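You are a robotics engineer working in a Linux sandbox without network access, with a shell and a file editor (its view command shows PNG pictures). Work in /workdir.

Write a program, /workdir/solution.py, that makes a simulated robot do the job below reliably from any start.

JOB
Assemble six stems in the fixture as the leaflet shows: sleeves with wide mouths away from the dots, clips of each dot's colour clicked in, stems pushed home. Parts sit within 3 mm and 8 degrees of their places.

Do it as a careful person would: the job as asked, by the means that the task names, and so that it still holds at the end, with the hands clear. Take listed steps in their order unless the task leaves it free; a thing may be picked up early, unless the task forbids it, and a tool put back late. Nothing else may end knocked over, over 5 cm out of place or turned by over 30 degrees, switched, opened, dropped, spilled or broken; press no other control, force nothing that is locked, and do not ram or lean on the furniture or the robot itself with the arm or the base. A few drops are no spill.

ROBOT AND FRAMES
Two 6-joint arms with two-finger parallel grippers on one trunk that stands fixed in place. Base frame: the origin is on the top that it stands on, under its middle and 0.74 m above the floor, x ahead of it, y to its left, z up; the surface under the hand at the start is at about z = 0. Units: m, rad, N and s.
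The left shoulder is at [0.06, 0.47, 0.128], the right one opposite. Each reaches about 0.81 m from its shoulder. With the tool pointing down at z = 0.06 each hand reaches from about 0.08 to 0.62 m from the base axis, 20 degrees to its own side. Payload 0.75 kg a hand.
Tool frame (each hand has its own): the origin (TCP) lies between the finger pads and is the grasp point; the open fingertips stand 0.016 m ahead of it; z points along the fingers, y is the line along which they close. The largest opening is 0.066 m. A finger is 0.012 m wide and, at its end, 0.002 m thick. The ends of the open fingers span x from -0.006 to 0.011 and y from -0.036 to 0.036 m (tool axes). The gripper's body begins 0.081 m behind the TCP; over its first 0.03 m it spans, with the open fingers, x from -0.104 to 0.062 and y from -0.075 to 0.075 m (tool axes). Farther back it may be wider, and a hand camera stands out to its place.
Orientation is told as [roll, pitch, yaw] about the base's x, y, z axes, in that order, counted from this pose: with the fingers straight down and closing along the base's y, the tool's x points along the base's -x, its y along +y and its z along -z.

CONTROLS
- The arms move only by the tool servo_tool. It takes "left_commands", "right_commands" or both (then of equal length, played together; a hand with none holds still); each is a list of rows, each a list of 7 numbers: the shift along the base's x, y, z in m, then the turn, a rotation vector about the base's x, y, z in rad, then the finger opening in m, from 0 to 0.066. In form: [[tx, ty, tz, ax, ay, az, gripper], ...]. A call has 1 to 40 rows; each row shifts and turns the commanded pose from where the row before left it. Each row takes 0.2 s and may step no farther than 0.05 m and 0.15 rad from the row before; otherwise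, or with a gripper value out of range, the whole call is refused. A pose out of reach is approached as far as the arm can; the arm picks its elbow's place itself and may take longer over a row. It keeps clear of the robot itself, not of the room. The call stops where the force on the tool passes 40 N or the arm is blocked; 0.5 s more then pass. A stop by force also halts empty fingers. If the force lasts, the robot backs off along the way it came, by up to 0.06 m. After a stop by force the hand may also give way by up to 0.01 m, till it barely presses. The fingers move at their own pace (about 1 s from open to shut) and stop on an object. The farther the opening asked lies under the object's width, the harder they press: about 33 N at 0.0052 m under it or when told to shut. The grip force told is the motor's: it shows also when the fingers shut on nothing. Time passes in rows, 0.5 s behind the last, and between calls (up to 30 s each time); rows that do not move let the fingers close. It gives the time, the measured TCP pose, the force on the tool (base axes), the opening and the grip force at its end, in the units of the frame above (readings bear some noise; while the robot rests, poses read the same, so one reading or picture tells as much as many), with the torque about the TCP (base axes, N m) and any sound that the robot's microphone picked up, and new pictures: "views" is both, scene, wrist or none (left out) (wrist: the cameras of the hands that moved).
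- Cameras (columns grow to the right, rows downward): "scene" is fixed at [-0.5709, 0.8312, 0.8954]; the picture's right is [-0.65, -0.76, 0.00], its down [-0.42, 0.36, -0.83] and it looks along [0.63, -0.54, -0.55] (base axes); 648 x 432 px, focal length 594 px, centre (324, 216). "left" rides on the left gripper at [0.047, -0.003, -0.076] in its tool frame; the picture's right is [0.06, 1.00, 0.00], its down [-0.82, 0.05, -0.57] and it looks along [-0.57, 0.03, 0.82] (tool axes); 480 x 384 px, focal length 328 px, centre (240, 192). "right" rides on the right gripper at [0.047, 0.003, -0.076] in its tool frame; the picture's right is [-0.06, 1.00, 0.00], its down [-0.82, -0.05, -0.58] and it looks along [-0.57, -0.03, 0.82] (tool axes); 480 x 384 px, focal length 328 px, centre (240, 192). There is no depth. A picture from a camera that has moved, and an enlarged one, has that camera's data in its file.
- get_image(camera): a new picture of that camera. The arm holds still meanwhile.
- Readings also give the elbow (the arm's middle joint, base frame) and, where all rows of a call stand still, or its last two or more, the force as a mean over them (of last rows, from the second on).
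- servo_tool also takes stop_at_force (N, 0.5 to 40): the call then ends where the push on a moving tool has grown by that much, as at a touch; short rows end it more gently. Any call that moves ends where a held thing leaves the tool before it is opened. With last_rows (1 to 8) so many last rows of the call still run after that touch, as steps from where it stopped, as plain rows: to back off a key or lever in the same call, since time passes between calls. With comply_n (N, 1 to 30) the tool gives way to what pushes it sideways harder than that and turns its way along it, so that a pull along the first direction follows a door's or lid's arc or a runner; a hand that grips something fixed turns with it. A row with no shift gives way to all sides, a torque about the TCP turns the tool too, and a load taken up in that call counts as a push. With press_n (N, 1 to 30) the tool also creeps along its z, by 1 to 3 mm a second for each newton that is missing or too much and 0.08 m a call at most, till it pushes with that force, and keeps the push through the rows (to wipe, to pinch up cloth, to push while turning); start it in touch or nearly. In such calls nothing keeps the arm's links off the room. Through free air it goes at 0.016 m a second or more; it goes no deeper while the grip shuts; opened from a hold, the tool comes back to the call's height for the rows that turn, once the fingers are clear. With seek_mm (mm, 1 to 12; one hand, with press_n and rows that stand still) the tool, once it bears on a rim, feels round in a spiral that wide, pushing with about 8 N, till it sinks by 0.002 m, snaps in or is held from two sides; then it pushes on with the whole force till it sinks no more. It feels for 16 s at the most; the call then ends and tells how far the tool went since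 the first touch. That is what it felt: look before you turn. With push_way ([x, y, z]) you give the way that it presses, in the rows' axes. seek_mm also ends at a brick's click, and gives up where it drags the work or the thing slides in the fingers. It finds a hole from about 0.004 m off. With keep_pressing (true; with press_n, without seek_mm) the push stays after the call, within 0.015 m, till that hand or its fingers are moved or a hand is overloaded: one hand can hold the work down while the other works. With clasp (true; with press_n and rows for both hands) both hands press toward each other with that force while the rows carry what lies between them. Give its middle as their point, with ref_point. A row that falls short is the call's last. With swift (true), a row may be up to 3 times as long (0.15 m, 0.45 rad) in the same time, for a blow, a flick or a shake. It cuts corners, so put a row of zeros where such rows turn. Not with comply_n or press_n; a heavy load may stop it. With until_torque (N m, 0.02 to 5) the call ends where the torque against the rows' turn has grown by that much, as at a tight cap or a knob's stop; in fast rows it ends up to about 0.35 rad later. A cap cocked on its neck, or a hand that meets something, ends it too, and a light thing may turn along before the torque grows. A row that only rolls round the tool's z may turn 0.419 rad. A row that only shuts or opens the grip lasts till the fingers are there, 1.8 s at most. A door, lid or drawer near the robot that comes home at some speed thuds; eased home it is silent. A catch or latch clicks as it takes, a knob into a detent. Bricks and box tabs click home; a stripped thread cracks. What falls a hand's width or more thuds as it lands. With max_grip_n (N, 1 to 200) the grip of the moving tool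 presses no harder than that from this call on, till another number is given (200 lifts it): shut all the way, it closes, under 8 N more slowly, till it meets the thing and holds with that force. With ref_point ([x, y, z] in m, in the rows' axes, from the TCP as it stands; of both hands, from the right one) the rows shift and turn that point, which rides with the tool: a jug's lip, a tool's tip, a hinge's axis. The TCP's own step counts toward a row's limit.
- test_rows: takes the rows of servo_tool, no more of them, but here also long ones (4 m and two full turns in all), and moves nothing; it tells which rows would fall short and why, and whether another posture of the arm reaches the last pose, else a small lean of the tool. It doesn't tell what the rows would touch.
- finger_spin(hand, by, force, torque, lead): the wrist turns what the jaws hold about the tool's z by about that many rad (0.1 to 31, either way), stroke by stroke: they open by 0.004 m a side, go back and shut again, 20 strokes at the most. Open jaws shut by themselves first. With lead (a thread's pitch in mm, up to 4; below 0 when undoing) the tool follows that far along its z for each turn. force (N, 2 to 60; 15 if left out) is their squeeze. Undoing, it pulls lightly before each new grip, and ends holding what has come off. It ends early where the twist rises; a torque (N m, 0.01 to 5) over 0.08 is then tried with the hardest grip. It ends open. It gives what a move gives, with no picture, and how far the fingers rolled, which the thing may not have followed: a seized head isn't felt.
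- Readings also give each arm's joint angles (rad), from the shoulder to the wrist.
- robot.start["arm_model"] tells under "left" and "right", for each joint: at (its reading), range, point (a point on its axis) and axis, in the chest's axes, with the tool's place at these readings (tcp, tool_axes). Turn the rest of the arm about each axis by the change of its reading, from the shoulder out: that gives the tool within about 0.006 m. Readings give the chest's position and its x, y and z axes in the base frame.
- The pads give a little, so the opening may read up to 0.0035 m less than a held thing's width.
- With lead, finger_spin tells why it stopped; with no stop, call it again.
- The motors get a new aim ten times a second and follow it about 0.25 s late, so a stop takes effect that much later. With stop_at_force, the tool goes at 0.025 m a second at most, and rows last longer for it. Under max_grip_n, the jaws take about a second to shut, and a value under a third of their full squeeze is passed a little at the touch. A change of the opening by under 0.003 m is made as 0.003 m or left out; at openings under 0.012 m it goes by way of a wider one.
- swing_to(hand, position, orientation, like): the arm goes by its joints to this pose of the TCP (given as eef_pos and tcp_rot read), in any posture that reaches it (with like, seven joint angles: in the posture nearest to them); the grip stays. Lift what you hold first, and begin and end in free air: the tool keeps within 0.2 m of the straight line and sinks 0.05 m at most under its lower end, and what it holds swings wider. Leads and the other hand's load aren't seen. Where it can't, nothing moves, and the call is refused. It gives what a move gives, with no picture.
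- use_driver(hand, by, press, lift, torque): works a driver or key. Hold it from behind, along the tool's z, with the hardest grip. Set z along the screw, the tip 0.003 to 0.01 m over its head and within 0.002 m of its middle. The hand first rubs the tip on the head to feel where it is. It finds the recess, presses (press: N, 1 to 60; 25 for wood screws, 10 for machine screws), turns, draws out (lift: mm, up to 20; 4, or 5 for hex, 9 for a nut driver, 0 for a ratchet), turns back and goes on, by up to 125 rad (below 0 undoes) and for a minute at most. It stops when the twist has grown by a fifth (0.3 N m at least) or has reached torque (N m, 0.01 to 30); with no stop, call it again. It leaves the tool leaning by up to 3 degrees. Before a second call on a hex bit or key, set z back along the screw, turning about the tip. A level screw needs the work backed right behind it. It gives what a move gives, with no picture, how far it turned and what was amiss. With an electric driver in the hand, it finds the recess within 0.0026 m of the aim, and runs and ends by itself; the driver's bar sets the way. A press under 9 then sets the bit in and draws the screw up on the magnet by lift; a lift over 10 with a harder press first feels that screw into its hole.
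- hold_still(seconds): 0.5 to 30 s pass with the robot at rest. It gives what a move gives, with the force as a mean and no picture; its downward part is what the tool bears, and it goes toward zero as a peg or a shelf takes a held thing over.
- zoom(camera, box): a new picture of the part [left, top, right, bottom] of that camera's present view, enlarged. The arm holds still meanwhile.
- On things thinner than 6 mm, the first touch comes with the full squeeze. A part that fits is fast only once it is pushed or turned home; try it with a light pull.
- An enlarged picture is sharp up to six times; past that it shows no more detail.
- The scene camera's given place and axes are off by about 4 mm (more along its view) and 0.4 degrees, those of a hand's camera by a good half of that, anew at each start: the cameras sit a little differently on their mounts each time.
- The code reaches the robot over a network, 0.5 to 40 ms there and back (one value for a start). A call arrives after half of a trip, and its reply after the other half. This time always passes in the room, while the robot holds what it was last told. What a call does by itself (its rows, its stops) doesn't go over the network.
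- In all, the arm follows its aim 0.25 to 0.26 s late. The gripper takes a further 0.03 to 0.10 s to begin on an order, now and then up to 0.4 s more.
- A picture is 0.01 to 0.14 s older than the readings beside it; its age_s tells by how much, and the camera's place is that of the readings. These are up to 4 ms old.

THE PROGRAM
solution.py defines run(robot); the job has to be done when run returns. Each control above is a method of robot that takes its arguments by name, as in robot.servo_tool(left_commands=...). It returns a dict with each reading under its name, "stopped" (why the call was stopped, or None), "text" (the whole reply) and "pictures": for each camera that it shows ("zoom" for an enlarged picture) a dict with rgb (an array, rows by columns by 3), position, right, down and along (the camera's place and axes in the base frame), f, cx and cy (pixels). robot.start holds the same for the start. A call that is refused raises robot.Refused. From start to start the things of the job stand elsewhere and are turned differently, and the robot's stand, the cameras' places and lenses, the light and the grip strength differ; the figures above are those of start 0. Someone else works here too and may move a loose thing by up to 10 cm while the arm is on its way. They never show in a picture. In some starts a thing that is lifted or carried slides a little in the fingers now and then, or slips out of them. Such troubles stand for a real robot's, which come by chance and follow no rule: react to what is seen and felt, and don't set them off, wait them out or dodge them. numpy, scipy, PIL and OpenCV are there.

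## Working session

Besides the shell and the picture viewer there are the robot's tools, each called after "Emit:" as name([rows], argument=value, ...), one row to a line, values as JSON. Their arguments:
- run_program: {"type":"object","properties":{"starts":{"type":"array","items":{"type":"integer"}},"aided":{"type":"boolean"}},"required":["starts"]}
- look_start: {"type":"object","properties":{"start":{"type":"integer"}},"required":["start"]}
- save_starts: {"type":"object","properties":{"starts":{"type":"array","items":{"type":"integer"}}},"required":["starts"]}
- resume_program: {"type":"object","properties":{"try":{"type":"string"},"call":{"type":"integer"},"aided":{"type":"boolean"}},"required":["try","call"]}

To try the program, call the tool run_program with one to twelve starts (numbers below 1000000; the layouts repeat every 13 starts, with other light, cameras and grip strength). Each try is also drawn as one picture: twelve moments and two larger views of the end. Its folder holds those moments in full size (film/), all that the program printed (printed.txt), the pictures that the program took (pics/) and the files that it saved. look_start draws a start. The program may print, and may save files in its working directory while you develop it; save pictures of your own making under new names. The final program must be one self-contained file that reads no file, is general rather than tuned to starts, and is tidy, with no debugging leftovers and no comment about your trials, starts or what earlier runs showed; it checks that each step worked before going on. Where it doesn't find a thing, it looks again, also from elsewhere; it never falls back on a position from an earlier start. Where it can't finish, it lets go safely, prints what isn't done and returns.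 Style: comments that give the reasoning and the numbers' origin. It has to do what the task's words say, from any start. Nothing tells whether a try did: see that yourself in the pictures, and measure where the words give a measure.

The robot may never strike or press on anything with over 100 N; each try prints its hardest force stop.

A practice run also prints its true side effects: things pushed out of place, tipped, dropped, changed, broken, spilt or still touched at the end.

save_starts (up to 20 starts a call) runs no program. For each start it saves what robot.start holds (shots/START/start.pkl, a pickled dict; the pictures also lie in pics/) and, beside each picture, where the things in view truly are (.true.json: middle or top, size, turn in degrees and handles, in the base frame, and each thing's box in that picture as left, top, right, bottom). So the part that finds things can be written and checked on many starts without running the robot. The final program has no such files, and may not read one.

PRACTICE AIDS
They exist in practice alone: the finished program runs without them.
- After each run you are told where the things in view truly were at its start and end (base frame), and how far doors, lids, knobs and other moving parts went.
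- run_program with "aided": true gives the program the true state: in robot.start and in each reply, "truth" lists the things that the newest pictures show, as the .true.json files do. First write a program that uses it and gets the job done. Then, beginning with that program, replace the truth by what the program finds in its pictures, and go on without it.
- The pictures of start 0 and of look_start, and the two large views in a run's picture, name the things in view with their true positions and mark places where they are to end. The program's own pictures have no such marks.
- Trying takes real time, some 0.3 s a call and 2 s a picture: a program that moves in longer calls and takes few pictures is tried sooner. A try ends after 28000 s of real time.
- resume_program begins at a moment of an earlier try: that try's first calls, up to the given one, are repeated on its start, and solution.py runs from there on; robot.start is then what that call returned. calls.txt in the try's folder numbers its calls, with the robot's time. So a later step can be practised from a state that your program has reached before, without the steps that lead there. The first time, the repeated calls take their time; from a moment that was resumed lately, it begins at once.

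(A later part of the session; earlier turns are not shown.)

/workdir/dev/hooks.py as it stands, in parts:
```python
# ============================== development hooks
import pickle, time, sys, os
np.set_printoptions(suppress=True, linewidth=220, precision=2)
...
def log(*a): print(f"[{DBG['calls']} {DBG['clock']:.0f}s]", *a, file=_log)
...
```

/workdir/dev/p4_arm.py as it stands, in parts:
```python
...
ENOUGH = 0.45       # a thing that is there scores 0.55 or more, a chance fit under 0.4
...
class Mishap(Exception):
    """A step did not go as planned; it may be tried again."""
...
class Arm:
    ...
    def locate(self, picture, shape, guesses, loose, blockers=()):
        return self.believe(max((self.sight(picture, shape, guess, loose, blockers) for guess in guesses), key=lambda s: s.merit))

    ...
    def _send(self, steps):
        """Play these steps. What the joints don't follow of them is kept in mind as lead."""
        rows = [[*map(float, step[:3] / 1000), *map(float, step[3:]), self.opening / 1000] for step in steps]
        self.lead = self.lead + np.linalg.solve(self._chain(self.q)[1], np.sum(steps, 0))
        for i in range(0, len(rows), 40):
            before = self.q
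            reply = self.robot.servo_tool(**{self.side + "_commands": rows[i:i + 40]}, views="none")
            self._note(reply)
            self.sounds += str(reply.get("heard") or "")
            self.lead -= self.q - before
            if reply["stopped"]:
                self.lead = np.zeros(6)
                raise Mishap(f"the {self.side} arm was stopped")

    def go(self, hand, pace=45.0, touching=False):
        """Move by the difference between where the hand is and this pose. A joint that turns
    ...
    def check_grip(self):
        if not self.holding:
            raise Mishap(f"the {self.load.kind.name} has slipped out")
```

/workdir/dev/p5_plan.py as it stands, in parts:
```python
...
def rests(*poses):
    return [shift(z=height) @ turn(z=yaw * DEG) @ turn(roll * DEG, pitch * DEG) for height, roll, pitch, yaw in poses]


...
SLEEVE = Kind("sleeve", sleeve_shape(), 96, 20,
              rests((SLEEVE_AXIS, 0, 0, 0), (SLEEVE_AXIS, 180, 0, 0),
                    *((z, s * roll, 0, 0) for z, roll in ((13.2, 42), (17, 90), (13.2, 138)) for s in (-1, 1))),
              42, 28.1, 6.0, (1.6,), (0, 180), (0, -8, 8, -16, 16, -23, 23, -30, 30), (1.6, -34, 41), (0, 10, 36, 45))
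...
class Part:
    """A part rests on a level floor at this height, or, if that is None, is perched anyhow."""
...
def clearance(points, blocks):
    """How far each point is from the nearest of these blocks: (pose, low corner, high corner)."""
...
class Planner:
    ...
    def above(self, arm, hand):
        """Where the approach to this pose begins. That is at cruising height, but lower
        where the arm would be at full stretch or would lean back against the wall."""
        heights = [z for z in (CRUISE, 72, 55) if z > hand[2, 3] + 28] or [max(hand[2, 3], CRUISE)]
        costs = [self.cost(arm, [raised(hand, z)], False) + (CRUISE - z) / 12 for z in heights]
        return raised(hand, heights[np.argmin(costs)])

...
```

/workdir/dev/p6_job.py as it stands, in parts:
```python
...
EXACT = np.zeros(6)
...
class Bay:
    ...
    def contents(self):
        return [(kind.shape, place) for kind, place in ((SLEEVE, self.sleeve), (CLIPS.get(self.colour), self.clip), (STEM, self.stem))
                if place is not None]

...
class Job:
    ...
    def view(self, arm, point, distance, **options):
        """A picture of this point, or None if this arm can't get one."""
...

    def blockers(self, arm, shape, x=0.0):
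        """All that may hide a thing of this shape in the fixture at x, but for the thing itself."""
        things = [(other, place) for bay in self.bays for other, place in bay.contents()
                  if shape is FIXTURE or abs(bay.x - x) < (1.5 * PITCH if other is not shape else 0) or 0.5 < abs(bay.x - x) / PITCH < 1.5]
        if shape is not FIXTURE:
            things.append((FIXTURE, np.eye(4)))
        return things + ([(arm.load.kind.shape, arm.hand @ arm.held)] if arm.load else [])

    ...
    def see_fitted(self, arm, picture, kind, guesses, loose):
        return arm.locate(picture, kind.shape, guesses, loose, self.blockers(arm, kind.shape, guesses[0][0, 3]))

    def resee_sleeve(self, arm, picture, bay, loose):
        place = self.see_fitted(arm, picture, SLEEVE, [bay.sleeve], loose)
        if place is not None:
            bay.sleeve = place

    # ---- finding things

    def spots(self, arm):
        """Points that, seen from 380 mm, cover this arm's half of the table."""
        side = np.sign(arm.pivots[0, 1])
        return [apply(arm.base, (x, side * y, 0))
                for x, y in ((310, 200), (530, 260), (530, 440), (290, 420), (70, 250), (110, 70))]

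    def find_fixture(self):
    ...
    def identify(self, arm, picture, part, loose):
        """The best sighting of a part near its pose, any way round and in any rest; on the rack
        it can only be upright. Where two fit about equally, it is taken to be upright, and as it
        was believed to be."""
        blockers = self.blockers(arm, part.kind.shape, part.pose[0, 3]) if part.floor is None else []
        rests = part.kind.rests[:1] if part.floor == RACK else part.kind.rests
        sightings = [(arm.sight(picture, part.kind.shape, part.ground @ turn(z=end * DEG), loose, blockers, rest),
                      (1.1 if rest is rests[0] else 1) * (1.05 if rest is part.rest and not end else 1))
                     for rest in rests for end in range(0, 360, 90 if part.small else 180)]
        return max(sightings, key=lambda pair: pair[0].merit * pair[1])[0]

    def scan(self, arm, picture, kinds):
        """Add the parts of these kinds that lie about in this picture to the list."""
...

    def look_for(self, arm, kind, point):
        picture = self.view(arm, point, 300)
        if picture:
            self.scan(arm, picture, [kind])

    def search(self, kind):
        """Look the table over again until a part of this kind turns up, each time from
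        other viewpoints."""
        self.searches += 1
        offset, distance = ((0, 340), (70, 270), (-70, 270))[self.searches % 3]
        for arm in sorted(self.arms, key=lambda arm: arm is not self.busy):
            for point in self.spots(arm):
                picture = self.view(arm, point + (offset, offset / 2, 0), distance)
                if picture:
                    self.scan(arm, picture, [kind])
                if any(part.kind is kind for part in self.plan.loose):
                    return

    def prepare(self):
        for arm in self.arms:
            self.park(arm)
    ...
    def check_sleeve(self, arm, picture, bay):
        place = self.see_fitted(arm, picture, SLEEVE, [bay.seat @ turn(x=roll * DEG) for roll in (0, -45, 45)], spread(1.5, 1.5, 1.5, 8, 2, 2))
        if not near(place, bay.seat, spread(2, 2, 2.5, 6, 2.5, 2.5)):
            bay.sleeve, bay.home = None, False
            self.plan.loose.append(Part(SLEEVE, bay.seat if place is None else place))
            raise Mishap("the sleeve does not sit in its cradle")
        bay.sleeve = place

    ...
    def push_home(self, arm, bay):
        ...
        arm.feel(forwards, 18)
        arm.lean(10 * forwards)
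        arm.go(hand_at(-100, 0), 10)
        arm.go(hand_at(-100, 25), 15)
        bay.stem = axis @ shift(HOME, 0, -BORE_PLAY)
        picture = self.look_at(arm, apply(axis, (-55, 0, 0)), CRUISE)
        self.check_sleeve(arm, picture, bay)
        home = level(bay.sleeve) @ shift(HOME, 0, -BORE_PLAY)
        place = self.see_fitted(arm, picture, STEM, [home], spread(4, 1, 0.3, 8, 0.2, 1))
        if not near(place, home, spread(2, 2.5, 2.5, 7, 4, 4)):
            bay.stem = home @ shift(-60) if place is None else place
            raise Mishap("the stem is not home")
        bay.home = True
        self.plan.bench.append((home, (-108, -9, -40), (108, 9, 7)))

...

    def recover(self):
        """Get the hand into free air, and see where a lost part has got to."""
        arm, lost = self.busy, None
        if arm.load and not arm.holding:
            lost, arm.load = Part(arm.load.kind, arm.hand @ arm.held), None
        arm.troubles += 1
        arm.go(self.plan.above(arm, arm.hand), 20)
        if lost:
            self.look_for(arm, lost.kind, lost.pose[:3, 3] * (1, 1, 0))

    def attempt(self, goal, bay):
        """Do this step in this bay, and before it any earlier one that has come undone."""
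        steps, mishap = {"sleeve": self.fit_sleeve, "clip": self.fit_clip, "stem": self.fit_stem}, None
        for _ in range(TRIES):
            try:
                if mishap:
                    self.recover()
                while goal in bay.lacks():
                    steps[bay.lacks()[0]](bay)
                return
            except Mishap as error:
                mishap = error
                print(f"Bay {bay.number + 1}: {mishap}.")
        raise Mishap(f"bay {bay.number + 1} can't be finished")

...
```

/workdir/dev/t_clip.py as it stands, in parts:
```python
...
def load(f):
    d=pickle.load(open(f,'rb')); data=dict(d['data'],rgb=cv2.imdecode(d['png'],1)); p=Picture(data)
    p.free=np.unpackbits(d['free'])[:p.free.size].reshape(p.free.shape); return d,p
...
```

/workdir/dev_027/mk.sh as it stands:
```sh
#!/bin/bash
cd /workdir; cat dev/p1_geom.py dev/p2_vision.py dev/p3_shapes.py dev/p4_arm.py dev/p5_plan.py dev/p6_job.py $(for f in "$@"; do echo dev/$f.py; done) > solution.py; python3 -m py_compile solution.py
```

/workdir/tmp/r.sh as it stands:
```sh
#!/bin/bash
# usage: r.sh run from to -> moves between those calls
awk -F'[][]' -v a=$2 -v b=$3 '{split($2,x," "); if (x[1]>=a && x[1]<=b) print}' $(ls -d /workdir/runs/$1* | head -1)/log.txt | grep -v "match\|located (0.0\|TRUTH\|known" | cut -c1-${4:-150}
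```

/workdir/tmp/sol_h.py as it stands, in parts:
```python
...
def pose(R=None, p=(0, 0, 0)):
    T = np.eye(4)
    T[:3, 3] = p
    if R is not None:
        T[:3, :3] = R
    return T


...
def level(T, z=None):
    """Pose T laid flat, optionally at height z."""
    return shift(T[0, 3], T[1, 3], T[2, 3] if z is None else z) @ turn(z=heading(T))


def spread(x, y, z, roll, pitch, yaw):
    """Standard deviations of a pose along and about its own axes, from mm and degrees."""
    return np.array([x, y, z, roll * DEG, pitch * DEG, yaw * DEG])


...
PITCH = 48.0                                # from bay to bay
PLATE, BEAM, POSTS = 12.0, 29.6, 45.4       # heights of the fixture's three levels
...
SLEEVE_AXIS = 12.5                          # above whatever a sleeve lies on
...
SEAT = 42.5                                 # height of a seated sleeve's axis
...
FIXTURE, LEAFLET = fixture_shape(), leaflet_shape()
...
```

Emit:
resume_program(try="030_start8", call=71, aided=true)

```text
start 8: the program crashed; ended at 455 s after 214 calls; force stops 0; side effects: sb sleeve2 is still touched; sb sleeve3 is still touched; picture: runs/033_start8/film.png
truly, at the start (base frame, m): large grey sleeve middle [0.124, -0.053, 0.013], turned -92.0 degrees; thick orange stem middle [0.063, 0.258, 0.006], turned 161.0 degrees; large grey sleeve middle [0.513, -0.408, 0.013], turned 169.0 degrees; thick orange stem middle [0.483, 0.341, 0.006], turned 94.0 degrees; large grey sleeve middle [0.233, -0.137, 0.013], turned 1.0 degrees; thick orange stem middle [0.258, 0.307, 0.006], turned 86.0 degrees; large grey sleeve middle [0.412, -0.297, 0.013], turned -10.0 degrees; thick orange stem middle [0.352, 0.381, 0.006], turned -80.0 degrees; large grey sleeve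 middle [0.365, -0.173, 0.013], turned 132.0 degrees; thick orange stem middle [0.242, 0.121, 0.006], turned -167.0 degrees; large grey sleeve middle [-0.014, -0.213, 0.013], turned -111.0 degrees; thick orange stem middle [0.421, 0.288, 0.006], turned -90.0 degrees; clip board middle [0.211, -0.293, 0.008], turned -87.0 degrees; cordless inspection lamp middle [0.051, 0.739, 0.238], turned -145.0 degrees
truly, at the end (base frame, m): large grey sleeve middle [0.124, -0.053, 0.013], turned -92.0 degrees; thick orange stem middle [0.063, 0.258, 0.006], turned 161.0 degrees; large grey sleeve middle [0.513, -0.408, 0.013], turned 169.0 degrees; thick orange stem middle [0.483, 0.341, 0.006], turned 94.0 degrees; large grey sleeve middle [0.434, 0.001, 0.043], turned -90.0 degrees; thick orange stem middle [0.258, 0.307, 0.006], turned 86.0 degrees; large grey sleeve middle [0.431, -0.014, 0.07], turned -86.0 degrees; thick orange stem middle [0.352, 0.381, 0.006], turned -80.0 degrees; large grey sleeve middle [0.426, -0.213, 0.013], turned 132.0 degrees; thick orange stem middle [0.242, 0.121, 0.006], turned -167.0 degrees; large grey sleeve middle [-0.014, -0.213, 0.013], turned -111.0 degrees; thick orange stem middle [0.421, 0.288, 0.006], turned -90.0 degrees; red clip middle [0.206, -0.198, 0.02], turned -87.0 degrees; leaflet middle [0.585, -0.013, 0.133], turned -88.0 degrees; clip board middle [0.211, -0.293, 0.008], turned -87.0 degrees; cordless inspection lamp middle [0.051, 0.739, 0.238], turned -145.0 degrees
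Traceback (most recent call last):
  File "solution.py", line 1909, in main
    job.seat_sleeve(arm, bay.seat @ shift(dx, dy)); w = arm.width
    ~~~~~~~~~~~~~~~^^^^^^^^^^^^^^^^^^^^^^^^^^^^^^^
  File "solution.py", line 1595, in seat_sleeve
    raise Mishap("the sleeve is caught on the posts")
<run_path>.Mishap: the sleeve is caught on the posts

During handling of the above exception, another exception occurred:

Traceback (most recent call last):
  File "solution.py", line 1898, in run
    try: main(Spy(robot))
         ~~~~^^^^^^^^^^^^
  File "solution.py", line 1914, in main
    except Mishap: job.recover()
                   ~~~~~~~~~~~^^
  File "solution.py", line 1865, in g
    r = f(*a, **k)
  File "solution.py", line 1728, in recover
    arm.go(self.plan.above(arm, arm.hand), 20)
    ~~~~~~^^^^^^^^^^^^^^^^^^^^^^^^^^^^^^^^^^^^
  File "solution.py", line 1865, in g
    r = f(*a, **k)
  File "solution.py", line 848, in go
    raise Mishap(f"the {self.side} arm did not get there")
<run_path>.Mishap: the right arm did not get there
```

```bash
cd /workdir; grep "RESULT\|MISHAP" runs/033_start8/log.txt | cut -c1-150; grep -B9 -A2 "l\|r 1 \[0. 0. 0.\] g42" runs/033_start8/log.txt | grep -B6 "1 \[0. 0. 0.\] g42" | grep "   [lr] " | cut -c1-110 | sed -n 5,40p
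```

```text
[95 167s] RESULT 0 0 0 w28.0 [([0.195, 0.002, 0.043], -90.0, 0, [0.03, 0.055])]
[119 203s] RESULT 0 2 2 w27.8 [([0.195, 0.002, 0.043], -90.0, 0, [0.03, 0.055])]
[143 239s] RESULT 0 -2 -2 w27.8 [([0.194, 0.002, 0.043], -90.0, 0, [0.03, 0.055])]
[167 275s] RESULT 0 -2 2 w28.0 [([0.195, 0.001, 0.043], -90.0, 0, [0.03, 0.055])]
[191 311s] RESULT 0 2 -2 w27.8 [([0.195, 0.001, 0.043], -90.0, 0, [0.03, 0.055])]
[214 348s] RESULT 5 0 0 w27.8 [([0.435, 0.002, 0.043], -90.0, 0, [0.03, 0.055])]
[239 381s] RESULT 5 2 2 w27.6 [([0.435, 0.002, 0.043], -90.0, 0, [0.03, 0.055])]
[252 401s] MISHAP the right arm was stopped
[283 454s] MISHAP the sleeve is caught on the posts
[285 455s] MISHAP the right arm did not get there
[113 198s]   r 3 [ 3.3 -3.9  3.5] g0  -> [196.7   4.   58. ] F [1.8, 5.7, 0.2] w27.8 
[114 199s]   r 4 [-1.  -0.3 -5.9] g0  -> [194.6   3.3  52.4] F [0.9, 7.0, 0.1] w27.8 
[115 200s]   r 1 [-3.2  1.9 -2.2] g0  -> [194.6   3.3  52.5] F [0.0, -0.7, -0.8] w27.8 
[116 201s]   r 1 [0. 0. 0.] g42  -> [194.5   3.3  52.5] F [0.1, 0.5, -0.7] w41.8 
[137 233s]   r 3 [-0.8 -3.1  3.3] g0  -> [193.4   4.7  57.2] F [1.7, 2.1, 1.2] w27.8 
[138 235s]   r 4 [ 3.  -0.9 -5.7] g0  -> [194.    4.   52.9] F [2.4, 0.8, 3.3] w27.8 
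[139 235s]   r 1 [-0.5 -1.6 -2.9] g0  -> [194.   4.  53.] F [0.4, -3.8, 0.5] w27.8 
[140 236s]   r 1 [0. 0. 0.] g42  -> [193.2   3.4  53.2] F [-1.9, -5.2, -0.4] w41.8 
[161 269s]   r 3 [ 2.2 -4.6  2.4] g0  -> [196.7   6.6  59.5] F [0.5, 3.0, 3.3] w28.0 
[162 270s]   r 3 [ 0.1 -0.6 -5.4] g0  -> [195.9   6.   57.5] F [-0.6, -1.0, 5.3] w28.0 
[163 271s]   r 1 [-1.8 -0.8  0.2] g0  -> [195.3   5.   57.7] F [-1.8, -5.0, -1.1] w28.0 
[164 273s]   r 1 [0. 0. 0.] g42  -> [194.9   5.6  57.8] F [-1.3, -3.1, 0.6] w42.0 
[185 306s]   r 3 [ 2.1 -3.7  3.1] g0  -> [193.4   3.9  59. ] F [2.3, 8.8, -2.1] w28.0 
[186 307s]   r 4 [-0.2 -0.7 -5.8] g0  -> [193.9   2.2  55.8] F [1.2, 6.6, 0.6] w27.8 
[187 308s]   r 1 [-1.   1.4 -0.4] g0  -> [193.9   2.2  56. ] F [0.1, 1.5, -0.7] w27.8 
[188 309s]   r 1 [0. 0. 0.] g42  -> [194.    2.1  56.1] F [0.7, 3.0, -2.2] w41.8 
[208 342s]   r 3 [ 2.  -3.9  4.6] g0  -> [433.7  -2.9  53.8] F [6.2, 6.3, 1.1] w27.8 
[209 343s]   r 4 [-0.8  0.2 -5.8] g0  -> [433.3  -3.5  50.5] F [5.0, 3.3, 2.0] w27.8 
[210 344s]   r 1 [-1.5  1.6 -3.1] g0  -> [432.4  -3.3  51.2] F [-4.1, -6.2, -0.1] w27.8 
[211 345s]   r 1 [0. 0. 0.] g42  -> [432.1  -3.3  51.1] F [-0.2, -0.8, 0.0] w41.8 
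[233 375s]   r 3 [ 2.8 -4.4  4.1] g0  -> [433.5  -1.6  57.1] F [6.9, 8.8, 1.9] w27.8 
[234 376s]   r 4 [ 0.6 -0.1 -4.6] g0  -> [433.4  -2.2  54.2] F [4.4, 7.4, 2.5] w27.6 
[235 377s]   r 1 [-3.4  3.4 -1.5] g0  -> [433.4  -2.2  54.2] F [-4.5, -3.9, -0.4] w27.6 
[236 379s]   r 1 [0. 0. 0.] g42  -> [432.7  -2.7  53.5] F [-3.4, -4.2, -0.2] w41.6 
```

```bash
cd /workdir; tmp/r.sh 033 239 270 230; ls runs/033_start8/o | grep jpg | sort -n | tail -8 | tr '\n' ' '
```

```text
[239 381s]   located (120.3,0.3,42.8|0.2,-0.4,-90.2) score 0.68 hand (113.0,0.3,89.8|5.6,21.7,-87.2)
[239 381s]   TRUE [('sleeve', [435, 2, 43], -90.0, 0)]
[239 381s] RESULT 5 2 2 w27.6 [([0.435, 0.002, 0.043], -90.0, 0, [0.03, 0.055])]
[239 381s]  CHOSE ('sleeve', '(120.3,0.3,42.8|0.2,-0.4,-90.2)', 'right', 0.0, '(-2.7,0.0,-4.0|0.0,23.0,0.0)', 'square')
[240 383s]   r 2 [ 11.5 -21.6  -0. ] g66  -> [436.8 -26.5 106.9] F [-0.5, -1.0, -4.1] w65.6 
[240 383s]   go (120.1,-18.4,90.0|0.2,22.6,-90.1) off [ 2.9 -1.4  3.9]
[241 383s]   located (120.4,0.5,42.1|1.8,-1.2,-90.2) score 0.68 hand (123.1,-19.7,93.9|0.6,22.7,-90.5)
[242 391s]   r 2 [ -8.9  12.5 -46.5] g66  -> [429.1 -13.8  79.1] F [0.5, 1.4, 2.3] w65.6 
[242 391s]   go (119.7,-8.0,65.9|1.9,21.8,-89.4) off [-4.1  0.7  0.2]
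[243 391s]   located (120.4,0.4,42.3|0.9,-0.6,-90.2) score 0.66 hand (115.6,-7.3,66.0|1.6,22.2,-89.5)
[244 392s]   r 3 [10.7  4.4 -7.3] g42  -> [434.3  -9.9  65.3] F [-7.7, -7.4, -0.3] w41.6 
[244 392s]   go (120.3,-3.1,53.0|0.9,22.4,-89.8) off [ 0.5 -0.3 -0.7]
[245 393s]   r 2 [-4.1  5.9 -5.8] g42  -> [435.6  -7.1  61.8] F [-3.7, -5.3, 1.1] w41.6 
[245 393s]   go (120.4,-0.4,46.6|0.9,22.4,-89.8) off [ 1.8 -0.1  2.4]
[246 394s]   r 2 [-2.6 -0.6 -0.3] g42  -> [433.   -8.2  59. ] F [-7.0, -8.4, -1.4] w41.6 
[246 394s]   go (120.4,-0.4,48.9|0.9,22.7,-89.8) off [-1.  -1.3 -2.9]
[247 395s]   r 2 [1.8 2.  0.2] g42  -> [434.4  -6.7  59.2] F [-8.0, -9.3, 0.3] w41.6 
[247 395s]   go (120.4,-0.4,46.0|0.8,22.4,-89.8) off [0.5 0.3 0.3]
[248 396s]   r 3 [ -0.6   3.  -10.1] g42  -> [433.4  -3.3  49.6] F [-6.0, -8.7, 1.1] w41.6 
[248 396s]   go (120.5,3.0,38.2|0.9,22.4,-89.8) off [-0.6  0.2 -1.6]
[249 397s]   r 2 [ 0.8 -0.4  1.5] g42  -> [433.6  -2.9  49.9] F [-7.1, -8.5, -0.5] w41.6 
[249 397s]   go (120.5,3.0,38.2|1.0,22.2,-89.8) off [-0.4  0.6 -1.2]
[250 398s]   r 2 [-0.2 -1.1  1.1] g42  -> [433.6  -2.8  49.9] F [1.4, -0.7, 0.1] w41.6 
[250 398s]   go (120.5,3.0,38.2|0.9,22.2,-89.8) off [-0.4  0.7 -1.2]
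[251 400s]   r 1 [0. 0. 0.] g0  -> [433.3  -2.9  49.9] F [-2.9, -3.6, -0.3] w28.0 
[252 401s]   r 3 [ 2.4  2.4 29.8] g0  -> [431.8   1.8  73.2] F [-1.4, -0.9, 0.2] w0.0 {'stopped': 'stopped in row 3 (right hand): the held thing left the tool; the commanded pose is now the measured one'}
[252 401s] MISHAP the right arm was stopped
[254 402s]   r 3 [  0.3 -15.2  33.9] g0  -> [433.2 -13.3  94.6] F [5.3, 6.4, -1.4] w0.0 
[254 402s]   go (117.7,-3.9,90.0|1.0,22.7,-89.3) off [ 1.5 -2.8 -8.3]
[255 406s]   r 17 [-114.2  -31.9   76.6] g66  -> [323.1 -46.8 172. ] F [-0.6, 0.4, -3.4] w66.0 
[255 406s]   go (4.0,-52.1,154.1|0.0,0.0,30.0) off [-0.5  0.9  1.5]
[256 406s]  CHOSE ('sleeve', '(47.8,-174.7,12.5|0.0,0.0,132.8)', 'right', 0.6, '(-2.7,0.0,-4.0|0.0,-23.0,180.0)', 'square')
[257 413s]   r 13 [ 17.9 -98.  -63.2] g66  -> [ 341.1 -144.1  118.1] F [5.2, 7.0, -0.3] w66.0 
[257 413s]   go (26.1,-151.3,90.0|-0.0,-23.0,-47.2) off [1.2 0.9 9.2]
[258 413s]   located (49.7,-174.7,12.4|0.0,-0.2,132.3) score 0.61 hand (27.3,-150.4,99.7|-1.2,-26.0,-45.8)
[259 416s]   r 3 [ 18.8 -20.4 -74.2] g66  -> [ 356.4 -164.    56.5] F [0.2, 0.7, 1.5] w66.0 
[259 416s]   go (43.5,-168.0,36.1|-0.0,-23.0,-47.7) off [-1.5 -1.9  2.1]
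[260 416s]   located NONE score 0.18 hand (42.1,-169.8,38.1|0.1,-23.4,-47.7)
[261 418s]   r 3 [-14.5  23.2  66.2] g66  -> [ 342.3 -145.5  107. ] F [0.8, 0.5, -3.9] w66.0 
[261 418s]   go (26.9,-153.3,90.0|0.1,-23.4,-47.7) off [ 1.2  2.4 -1.6]
[262 420s]   r 7 [ -6.3  39.5 101.7] g66  -> [ 337.1 -100.7  206.5] F [0.2, -0.4, -3.6] w66.0 
[262 420s]   go (14.5,-98.8,194.4|0.0,15.0,-60.0) off [ 3.9  2.8 -2.4]
[263 420s]  CHOSE ('sleeve', '(93.7,-298.6,12.5|0.0,0.0,-9.7)', 'right', 0.0, '(-2.7,0.0,-4.0|0.0,23.0,0.0)', 'square')
[264 427s]   r 10 [ 114.3 -205.1 -114.7] g66  -> [ 448.3 -306.8  102.9] F [-8.9, -2.5, -1.5] w66.0 
[264 427s]   go (125.2,-303.9,90.0|0.0,23.0,-9.7) off [-1.8 -2.2 -0.1]
[265 427s]   located (95.9,-298.4,12.5|-0.3,-0.0,-10.0) score 0.68 hand (123.3,-306.1,90.1|0.8,25.4,-9.8)
[266 430s]   r 3 [-22.5   8.6 -47.3] g66  -> [ 427.3 -299.3   50.1] F [8.5, 2.9, -1.8] w66.0 
[266 430s]   go (104.8,-300.0,36.1|-0.0,23.0,-10.0) off [-2.   1.2  0.6]
[267 430s]   located (96.2,-298.2,12.5|-0.3,0.0,-10.1) score 0.65 hand (102.7,-298.8,36.8|0.0,22.8,-9.5)
[268 431s]   r 3 [ -4.9  -0.3 -23.3] g42  -> [ 424.6 -298.7   37.6] F [0.3, 0.3, 3.3] w42.0 
[268 431s]   go (99.7,-298.9,23.2|0.0,23.0,-10.1) off [0.3 0.9 1.2]
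[269 432s]   r 3 [-3.2  0.1 -7.6] g42  -> [ 422.  -299.8   28.9] F [1.0, -0.5, 3.0] w42.0 
[269 432s]   go (97.0,-298.4,16.7|0.0,23.0,-10.1) off [ 0.4 -0.7 -1.1]
[270 433s]   r 2 [-3.8  1.3 -7.2] g42  -> [ 417.9 -298.1   22. ] F [1.9, 0.5, 3.7] w42.0 
[270 433s]   go (93.5,-297.8,8.5|0.0,23.0,-10.1) off [-0.3  0.3  0.3]
243.jpg 256.jpg 258.jpg 260.jpg 263.jpg 265.jpg 267.jpg 275.jpg 
```

```bash
cd /workdir; python3 - <<'E'
p='dev/p6_job.py'; s=open(p).read()
old=s[s.index("    def blockers("):s.index("    # ---- finding things")]
new='''    def blockers(self, arm, x=0.0, reach=1.5 * PITCH, but=None):
        """The load, and the parts in the bays within reach of x, but for the one at that pose."""
        things = [(shape, place) for bay in self.bays if abs(bay.x - x) < reach for shape, place in bay.contents() if place is not but]
        return things + ([(arm.load.kind.shape, arm.hand @ arm.held)] if arm.load else [])

    def see_fixture(self, arm, picture):
        return arm.locate(picture, FIXTURE, [np.eye(4)], EXACT, self.blockers(arm, reach=np.inf)) is not None

    def see_fitted(self, arm, picture, kind, guesses, loose, but):
        blockers = self.blockers(arm, guesses[0][0, 3], but=but) + [(FIXTURE, np.eye(4))]
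        return arm.locate(picture, kind.shape, guesses, loose, blockers)

    def resee_sleeve(self, arm, picture, bay, loose):
        place = self.see_fitted(arm, picture, SLEEVE, [bay.sleeve], loose, bay.sleeve)
        if place is not None:
            bay.sleeve = place

'''
s=s.replace(old,new)
s=s.replace("blockers = self.blockers(arm, part.kind.shape, part.pose[0, 3]) if part.floor is None else []",
 "blockers = self.blockers(arm, part.pose[0, 3]) + [(FIXTURE, np.eye(4))] if part.floor is None else []")
s=s.replace("for roll in (0, -45, 45)], spread(1.5, 1.5, 1.5, 8, 2, 2))","for roll in (0, -30, 30)],\n                                spread(1.5, 1.5, 1.5, 8, 2, 2), bay.sleeve)")
s=s.replace("spread(4, 1, 0.3, 8, 0.2, 1))","spread(4, 1, 0.3, 8, 0.2, 1), bay.stem)")
old=s[s.index("    def look_for("):s.index("    def search(")]
new='''    def look_for(self, arm, kind, point):
        picture = self.view(arm, point, 300)
        if picture:
            self.scan(arm, picture, [kind])

    def find_lost(self, arm, kind, place):
        """Look for a part that has left the fingers at this pose. Unless it turns up on the
        table, it may have come to rest on the fixture below, at any of its levels."""
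        known = len(self.plan.loose)
        self.look_for(arm, kind, place[:3, 3] * (1, 1, 0))
        if len(self.plan.loose) > known or clearance(level(place, 0)[None, :3, 3], self.plan.bench[:1])[0] > kind.length / 2:
            return
        picture = self.view(arm, level(place, SEAT)[:3, 3], 220)
        if picture and self.see_fixture(arm, picture):
            best = max((self.identify(arm, picture, Part(kind, level(place, z) @ kind.rests[0]), spread(10, 10, 4, 10, 6, 8))
                        for z in (PLATE, BEAM, POSTS, SEAT + SLEEVE_AXIS)), key=lambda sighting: sighting.merit)
            if best.score > ENOUGH:
                self.plan.loose.append(Part(kind, best.pose))

'''
s=s.replace(old,new)
old=s[s.index("    def recover("):s.index("    def attempt(")]
new='''    def recover(self):
        """Get the hand into free air, and see where a lost part has got to."""
        arm, lost = self.busy, None
        if arm.load and not arm.holding:
            lost, arm.load = (arm.load.kind, arm.hand @ arm.held), None
        arm.troubles += 1
        arm.go(self.plan.above(arm, arm.hand), 20)
        if lost:
            self.find_lost(arm, *lost)

'''
s=s.replace(old,new)
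open(p,'w').write(s)
p='dev/p4_arm.py'; s=open(p).read()
s=s.replace('''                raise Mishap(f"the {self.side} arm was stopped")''','''                self.check_grip()
                raise Mishap(f"the {self.side} arm was stopped")''')
s=s.replace('''        if not self.holding:
            raise''','''        if self.load and not self.holding:
            raise''')
open(p,'w').write(s)
p='dev/hooks.py'; s=open(p).read()
s=s.replace("import pickle, time, sys, os","import pickle, time, sys, os, warnings\nwarnings.simplefilter('ignore')")
open(p,'w').write(s)
E
cat > tmp/sum.sh <<'E'
#!/bin/bash
# usage: sum.sh run  -> terse account of every start of that run
for d in /workdir/runs/$1_*; do echo "== $(basename $d) $(tail -1 $d/log.txt)"; awk '/ STEP /{st=$4 $5} /MISHAP/{sub(/MISHAP/,""); print "  " st, $0} /SHUNT/{print "  " st, $1, "shunt", $4, $5, $6, $7} /located NONE/{print "  " st, $1, "none", $6}' $d/log.txt | cut -c1-110 | head -${2:-12}; grep -A30 Traceback $d/printed.txt | tail -3; done
E
dev/mk.sh hooks
```

```text
(no output)
```

Emit:
run_program(starts=[8,1,3,4], aided=true)

```text
start 8: the program ran to its end; ended at 3132 s after 1810 calls; force stops 0; side effects: none; picture: runs/034_start8/film.png
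truly, at the start (base frame, m): large grey sleeve middle [0.124, -0.053, 0.013], turned -92.0 degrees; thick orange stem middle [0.063, 0.258, 0.006], turned 161.0 degrees; large grey sleeve middle [0.513, -0.408, 0.013], turned 169.0 degrees; thick orange stem middle [0.483, 0.341, 0.006], turned 94.0 degrees; large grey sleeve middle [0.233, -0.137, 0.013], turned 1.0 degrees; thick orange stem middle [0.258, 0.307, 0.006], turned 86.0 degrees; large grey sleeve middle [0.412, -0.297, 0.013], turned -10.0 degrees; thick orange stem middle [0.352, 0.381, 0.006], turned -80.0 degrees; large grey sleeve middle [0.365, -0.173, 0.013], turned 132.0 degrees; thick orange stem middle [0.242, 0.121, 0.006], turned -167.0 degrees; large grey sleeve middle [-0.014, -0.213, 0.013], turned -111.0 degrees; thick orange stem middle [0.421, 0.288, 0.006], turned -90.0 degrees; clip board middle [0.211, -0.293, 0.008], turned -87.0 degrees; cordless inspection lamp middle [0.051, 0.739, 0.238], turned -145.0 degrees
truly, at the end (base frame, m): large grey sleeve middle [0.124, -0.053, 0.013], turned -92.0 degrees; thick orange stem middle [0.063, 0.258, 0.006], turned 161.0 degrees; large grey sleeve middle [0.513, -0.408, 0.013], turned 169.0 degrees; thick orange stem middle [0.483, 0.341, 0.006], turned 94.0 degrees; large grey sleeve middle [0.195, 0.001, 0.043], turned -90.0 degrees; thick orange stem middle [0.258, 0.307, 0.006], turned 86.0 degrees; large grey sleeve middle [0.412, -0.297, 0.013], turned -10.0 degrees; thick orange stem middle [0.352, 0.381, 0.006], turned -80.0 degrees; large grey sleeve middle [0.365, -0.173, 0.013], turned 132.0 degrees; thick orange stem middle [0.242, 0.121, 0.006], turned -167.0 degrees; large grey sleeve middle [-0.014, -0.213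, 0.013], turned -111.0 degrees; thick orange stem middle [0.421, 0.288, 0.006], turned -90.0 degrees; red clip middle [0.195, 0.002, 0.063], turned -93.0 degrees; blue clip middle [0.21, -0.274, 0.02], turned -87.0 degrees; red clip middle [0.195, -0.004, 0.057], turned -95.0 degrees; clip board middle [0.211, -0.293, 0.008], turned -87.0 degrees
Bay 1: the clip does not lie in its pocket.
Bay 1: the clip does not lie in its pocket.
Bay 1: no red clip can be taken.
Bay 1: no red clip can be taken.
Bay 1: no red clip can be taken.
Bay 1: no red clip can be taken.
Not done: bay 1 can't be finished.

start 1: the program ran to its end; ended at 5005 s after 3022 calls; force stops 0; side effects: none; picture: runs/034_start1/film.png
truly, at the start (base frame, m): large grey sleeve middle [0.074, -0.227, 0.013], turned -80.0 degrees; thick orange stem middle [0.154, 0.187, 0.006], turned 85.0 degrees; large grey sleeve middle [0.488, -0.247, 0.013], turned 178.0 degrees; thick orange stem middle [0.256, 0.204, 0.006], turned -73.0 degrees; large grey sleeve middle [0.309, -0.311, 0.013], turned 91.0 degrees; thick orange stem middle [0.324, 0.31, 0.006], turned -88.0 degrees; large grey sleeve middle [0.451, -0.364, 0.013], turned -81.0 degrees; thick orange stem middle [0.371, 0.349, 0.006], turned -86.0 degrees; large grey sleeve middle [0.455, -0.139, 0.013], turned -10.0 degrees; thick orange stem middle [0.42, 0.225, 0.006], turned -92.0 degrees; large grey sleeve middle [0.246, -0.498, 0.013], turned -120.0 degrees; thick orange stem middle [0.598, 0.342, 0.006], turned -114.0 degrees; red clip middle [0.242, -0.184, 0.02], turned -92.0 degrees; blue clip middle [0.239, -0.26, 0.02], turned -92.0 degrees; green clip middle [0.236, -0.335, 0.02], turned -92.0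 degrees; blue clip middle [0.237, -0.297, 0.02], turned -92.0 degrees
truly, at the end (base frame, m): large grey sleeve middle [0.485, 0.002, 0.043], turned -90.0 degrees; thick orange stem middle [0.246, -0.031, 0.04], turned -90.0 degrees; large grey sleeve middle [0.293, 0.002, 0.043], turned -90.0 degrees; thick orange stem middle [0.256, 0.204, 0.006], turned -73.0 degrees; large grey sleeve middle [0.437, 0.003, 0.043], turned -90.0 degrees; thick orange stem middle [0.324, 0.31, 0.006], turned -88.0 degrees; large grey sleeve middle [0.389, 0.001, 0.043], turned -90.0 degrees; thick orange stem middle [0.371, 0.349, 0.006], turned -86.0 degrees; large grey sleeve middle [0.246, 0.001, 0.043], turned -90.0 degrees; thick orange stem middle [0.42, 0.225, 0.006], turned -92.0 degrees; large grey sleeve middle [0.34, 0.002, 0.043], turned -90.0 degrees; thick orange stem middle [0.598, 0.342, 0.006], turned -114.0 degrees; red clip middle [0.242, -0.184, 0.02], turned -92.0 degrees; blue clip middle [0.389, -0.002, 0.055], turned -90.0 degrees; green clip middle [0.34, -0.001, 0.055], turned -90.0 degrees; blue clip middle [0.293, -0.001, 0.055], turned -90.0 degrees
Bay 1: the red clip can't be made out between the fingers.
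Bay 3: the sleeve is caught on the posts.
Bay 3: the green clip can't be made out between the fingers.
Bay 3: the green clip can't be made out between the fingers.
Bay 3: the clip does not lie in its pocket.
Bay 3: the green clip has slipped out.
Bay 5: no green clip can be taken.
Bay 5: no green clip can be taken.
Bay 5: no green clip can be taken.
Bay 5: no green clip can be taken.
Bay 5: no green clip can be taken.
Bay 5: no green clip can be taken.
Not done: bay 5 can't be finished.

start 3: the program ran to its end; ended at 556 s after 396 calls; force stops 0; side effects: none; picture: runs/034_start3/film.png
truly, at the start (base frame, m): large grey sleeve middle [0.507, -0.415, 0.013], turned -106.0 degrees; thick orange stem middle [0.267, 0.216, 0.006], turned -79.0 degrees; large grey sleeve middle [0.286, -0.46, 0.013], turned 99.0 degrees; thick orange stem middle [0.106, 0.294, 0.006], turned -112.0 degrees; large grey sleeve middle [0.368, -0.251, 0.013], turned -110.0 degrees; thick orange stem middle [0.325, 0.276, 0.006], turned -88.0 degrees; large grey sleeve middle [0.409, -0.4, 0.013], turned -53.0 degrees; thick orange stem middle [0.38, 0.224, 0.006], turned -85.0 degrees; large grey sleeve middle [0.638, -0.296, 0.013], turned -16.0 degrees; thick orange stem middle [0.447, 0.332, 0.006], turned -94.0 degrees; large grey sleeve middle [0.444, -0.264, 0.013], turned -91.0 degrees; thick orange stem middle [0.64, 0.338, 0.006], turned -54.0 degrees; clip board middle [0.147, -0.288, 0.008], turned -70.0 degrees
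truly, at the end (base frame, m): large grey sleeve middle [0.389, 0.002, 0.043], turned -90.0 degrees; thick orange stem middle [0.267, 0.216, 0.006], turned -79.0 degrees; large grey sleeve middle [0.245, 0.001, 0.043], turned -90.0 degrees; thick orange stem middle [0.106, 0.294, 0.006], turned -112.0 degrees; large grey sleeve middle [0.292, 0.003, 0.043], turned -90.0 degrees; thick orange stem middle [0.244, -0.031, 0.04], turned -90.0 degrees; large grey sleeve middle [0.436, 0.002, 0.044], turned -89.0 degrees; thick orange stem middle [0.388, 0.305, 0.006], turned -85.0 degrees; large grey sleeve middle [0.485, 0.002, 0.043], turned -90.0 degrees; thick orange stem middle [0.447, 0.332, 0.006], turned -94.0 degrees; large grey sleeve middle [0.34, 0.002, 0.043], turned -90.0 degrees; thick orange stem middle [0.64, 0.338, 0.006], turned -54.0 degrees; red clip middle [0.245, -0.002, 0.055], turned -91.0 degrees; blue clip middle [0.141, -0.271, 0.02], turned -70.0 degrees; green clip middle [0.167, -0.342, 0.02], turned -70.0 degrees; blue clip middle [0.154, -0.306, 0.02], turned -70.0 degrees
Bay 2: the sleeve is caught on the posts.
Bay 6: the sleeve is caught on the posts.
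Bay 6: the sleeve is caught on the posts.
Bay 2: the right arm was stopped.
Bay 2: the right arm was stopped.
Bay 2: the right arm was stopped.
Bay 2: the right arm was stopped.
Bay 2: the right arm was stopped.
Bay 2: the right arm was stopped.
Not done: bay 2 can't be finished.

start 4: the program ran to its end; ended at 1031 s after 819 calls; force stops 0; side effects: none; picture: runs/034_start4/film.png
truly, at the start (base frame, m): large grey sleeve middle [0.272, -0.191, 0.013], turned -84.0 degrees; thick orange stem middle [0.206, 0.293, 0.006], turned -91.0 degrees; large grey sleeve middle [0.0, -0.272, 0.013], turned 98.0 degrees; thick orange stem middle [0.245, 0.305, 0.006], turned -90.0 degrees; large grey sleeve middle [0.494, -0.407, 0.013], turned 162.0 degrees; thick orange stem middle [0.097, 0.195, 0.006], turned 130.0 degrees; large grey sleeve middle [0.405, -0.497, 0.013], turned -14.0 degrees; thick orange stem middle [0.312, 0.252, 0.006], turned -93.0 degrees; large grey sleeve middle [0.389, -0.231, 0.013], turned -32.0 degrees; thick orange stem middle [0.374, 0.32, 0.006], turned -95.0 degrees; large grey sleeve middle [0.294, -0.335, 0.013], turned 179.0 degrees; thick orange stem middle [0.483, 0.374, 0.006], turned 114.0 degrees; red clip middle [0.183, -0.178, 0.02], turned -93.0 degrees; green clip middle [0.175, -0.329, 0.02], turned -93.0 degrees; blue clip middle [0.177, -0.291, 0.02], turned -93.0 degrees; red clip middle [0.181, -0.216, 0.02], turned -93.0 degrees
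truly, at the end (base frame, m): large grey sleeve middle [0.244, 0.001, 0.043], turned -90.0 degrees; thick orange stem middle [0.291, -0.031, 0.04], turned -90.0 degrees; large grey sleeve middle [0.436, 0.001, 0.043], turned -90.0 degrees; thick orange stem middle [0.436, -0.031, 0.04], turned -90.0 degrees; large grey sleeve middle [0.34, 0.001, 0.043], turned -90.0 degrees; thick orange stem middle [0.195, -0.031, 0.04], turned -90.0 degrees; large grey sleeve middle [0.196, 0.001, 0.043], turned -90.0 degrees; thick orange stem middle [0.244, -0.031, 0.04], turned -90.0 degrees; large grey sleeve middle [0.291, 0.001, 0.043], turned -90.0 degrees; thick orange stem middle [0.34, -0.031, 0.04], turned -90.0 degrees; large grey sleeve middle [0.388, 0.001, 0.043], turned -90.0 degrees; thick orange stem middle [0.388, -0.031, 0.04], turned -90.0 degrees; red clip middle [0.436, -0.002, 0.055], turned -90.0 degrees; blue clip middle [0.34, -0.002, 0.055], turned -89.0 degrees; green clip middle [0.291, -0.002, 0.055], turned -88.0 degrees; blue clip middle [0.244, -0.002, 0.055], turned -91.0 degrees
Bay 3: the green clip can't be made out between the fingers.
```

```bash
cd /workdir; tmp/sum.sh 034 24
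```

```text
== 034_start1 [3022 5005s] END real 2446s
  clip0 [102 183s]  the red clip can't be made out between the fingers
  sleeve2 [220 322s]  the sleeve is caught on the posts
  sleeve5 [282 shunt ('sleeve', '(-290.7,-228.5,12.5|0.0,0.0,-78.7)', 'right', 5.9,
  sleeve5 [284 shunt ('sleeve', '(-291.5,-229.6,12.5|0.0,0.0,-79.4)', 'right', 9.1,
  clip2 [373 527s]  the green clip can't be made out between the fingers
  clip2 [377 529s]  the green clip can't be made out between the fingers
  clip2 [412 564s]  the clip does not lie in its pocket
  clip2 [416 shunt ('green clip', '(-23.1,1.0,61.8|-177.2,-8.2,-93.7)', 'left',
  clip2 [430 598s]  the green clip has slipped out
  clip4 [915 1391s]  no green clip can be taken
  clip4 [1337 2100s]  no green clip can be taken
  clip4 [1758 2833s]  no green clip can be taken
  clip4 [2179 3570s]  no green clip can be taken
  clip4 [2601 4294s]  no green clip can be taken
  clip4 [3022 5005s]  no green clip can be taken
  clip4 [3022 5005s]  bay 5 can't be finished
== 034_start3 [396 556s] END real 407s
  stem0 [130 none 0.22
  sleeve1 [205 315s]  the sleeve is caught on the posts
  sleeve5 [293 shunt ('sleeve', '(268.7,-300.0,12.5|0.0,0.0,-16.0)', 'right', 4.6,
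  sleeve5 [334 482s]  the sleeve is caught on the posts
  sleeve5 [344 493s]  the sleeve is caught on the posts
  clip1 [380 540s]  the right arm was stopped
  clip1 [383 543s]  the right arm was stopped
  clip1 [386 546s]  the right arm was stopped
  clip1 [389 549s]  the right arm was stopped
  clip1 [393 552s]  the right arm was stopped
  clip1 [396 556s]  the right arm was stopped
  clip1 [396 556s]  bay 2 can't be finished
== 034_start4 [819 1031s] END real 648s
  sleeve0 [78 none 0.08
  sleeve5 [281 shunt ('sleeve', '(-314.8,-274.5,12.5|0.0,0.0,99.2)', 'right', 13.8,
  sleeve5 [301 shunt ('sleeve', '(-36.2,-264.5,13.2|-42.0,0.0,98.4)', 'right', 5.3,
  clip2 [384 shunt ('green clip', '(-139.6,-332.1,20.0|0.0,0.0,-95.1)', 'right',
  clip2 [419 587s]  the green clip can't be made out between the fingers
  clip4 [472 shunt ('green clip', '(-140.2,-369.0,20.0|0.0,0.0,-92.9)', 'right',
== 034_start8 [1810 3132s] END real 1586s
  clip0 [116 207s]  the clip does not lie in its pocket
  clip0 [122 shunt ('red clip', '(-119.8,-5.3,58.0|18.4,-0.6,-93.0)', 'right',
  clip0 [126 none 0.37
  clip0 [153 none 0.42
  clip0 [153 251s]  the clip does not lie in its pocket
  clip0 [157 none 0.36
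  clip0 [555 935s]  no red clip can be taken
  clip0 [978 1656s]  no red clip can be taken
  clip0 [1381 2355s]  no red clip can be taken
  clip0 [1810 3132s]  no red clip can be taken
  clip0 [1810 3132s]  bay 1 can't be finished
```

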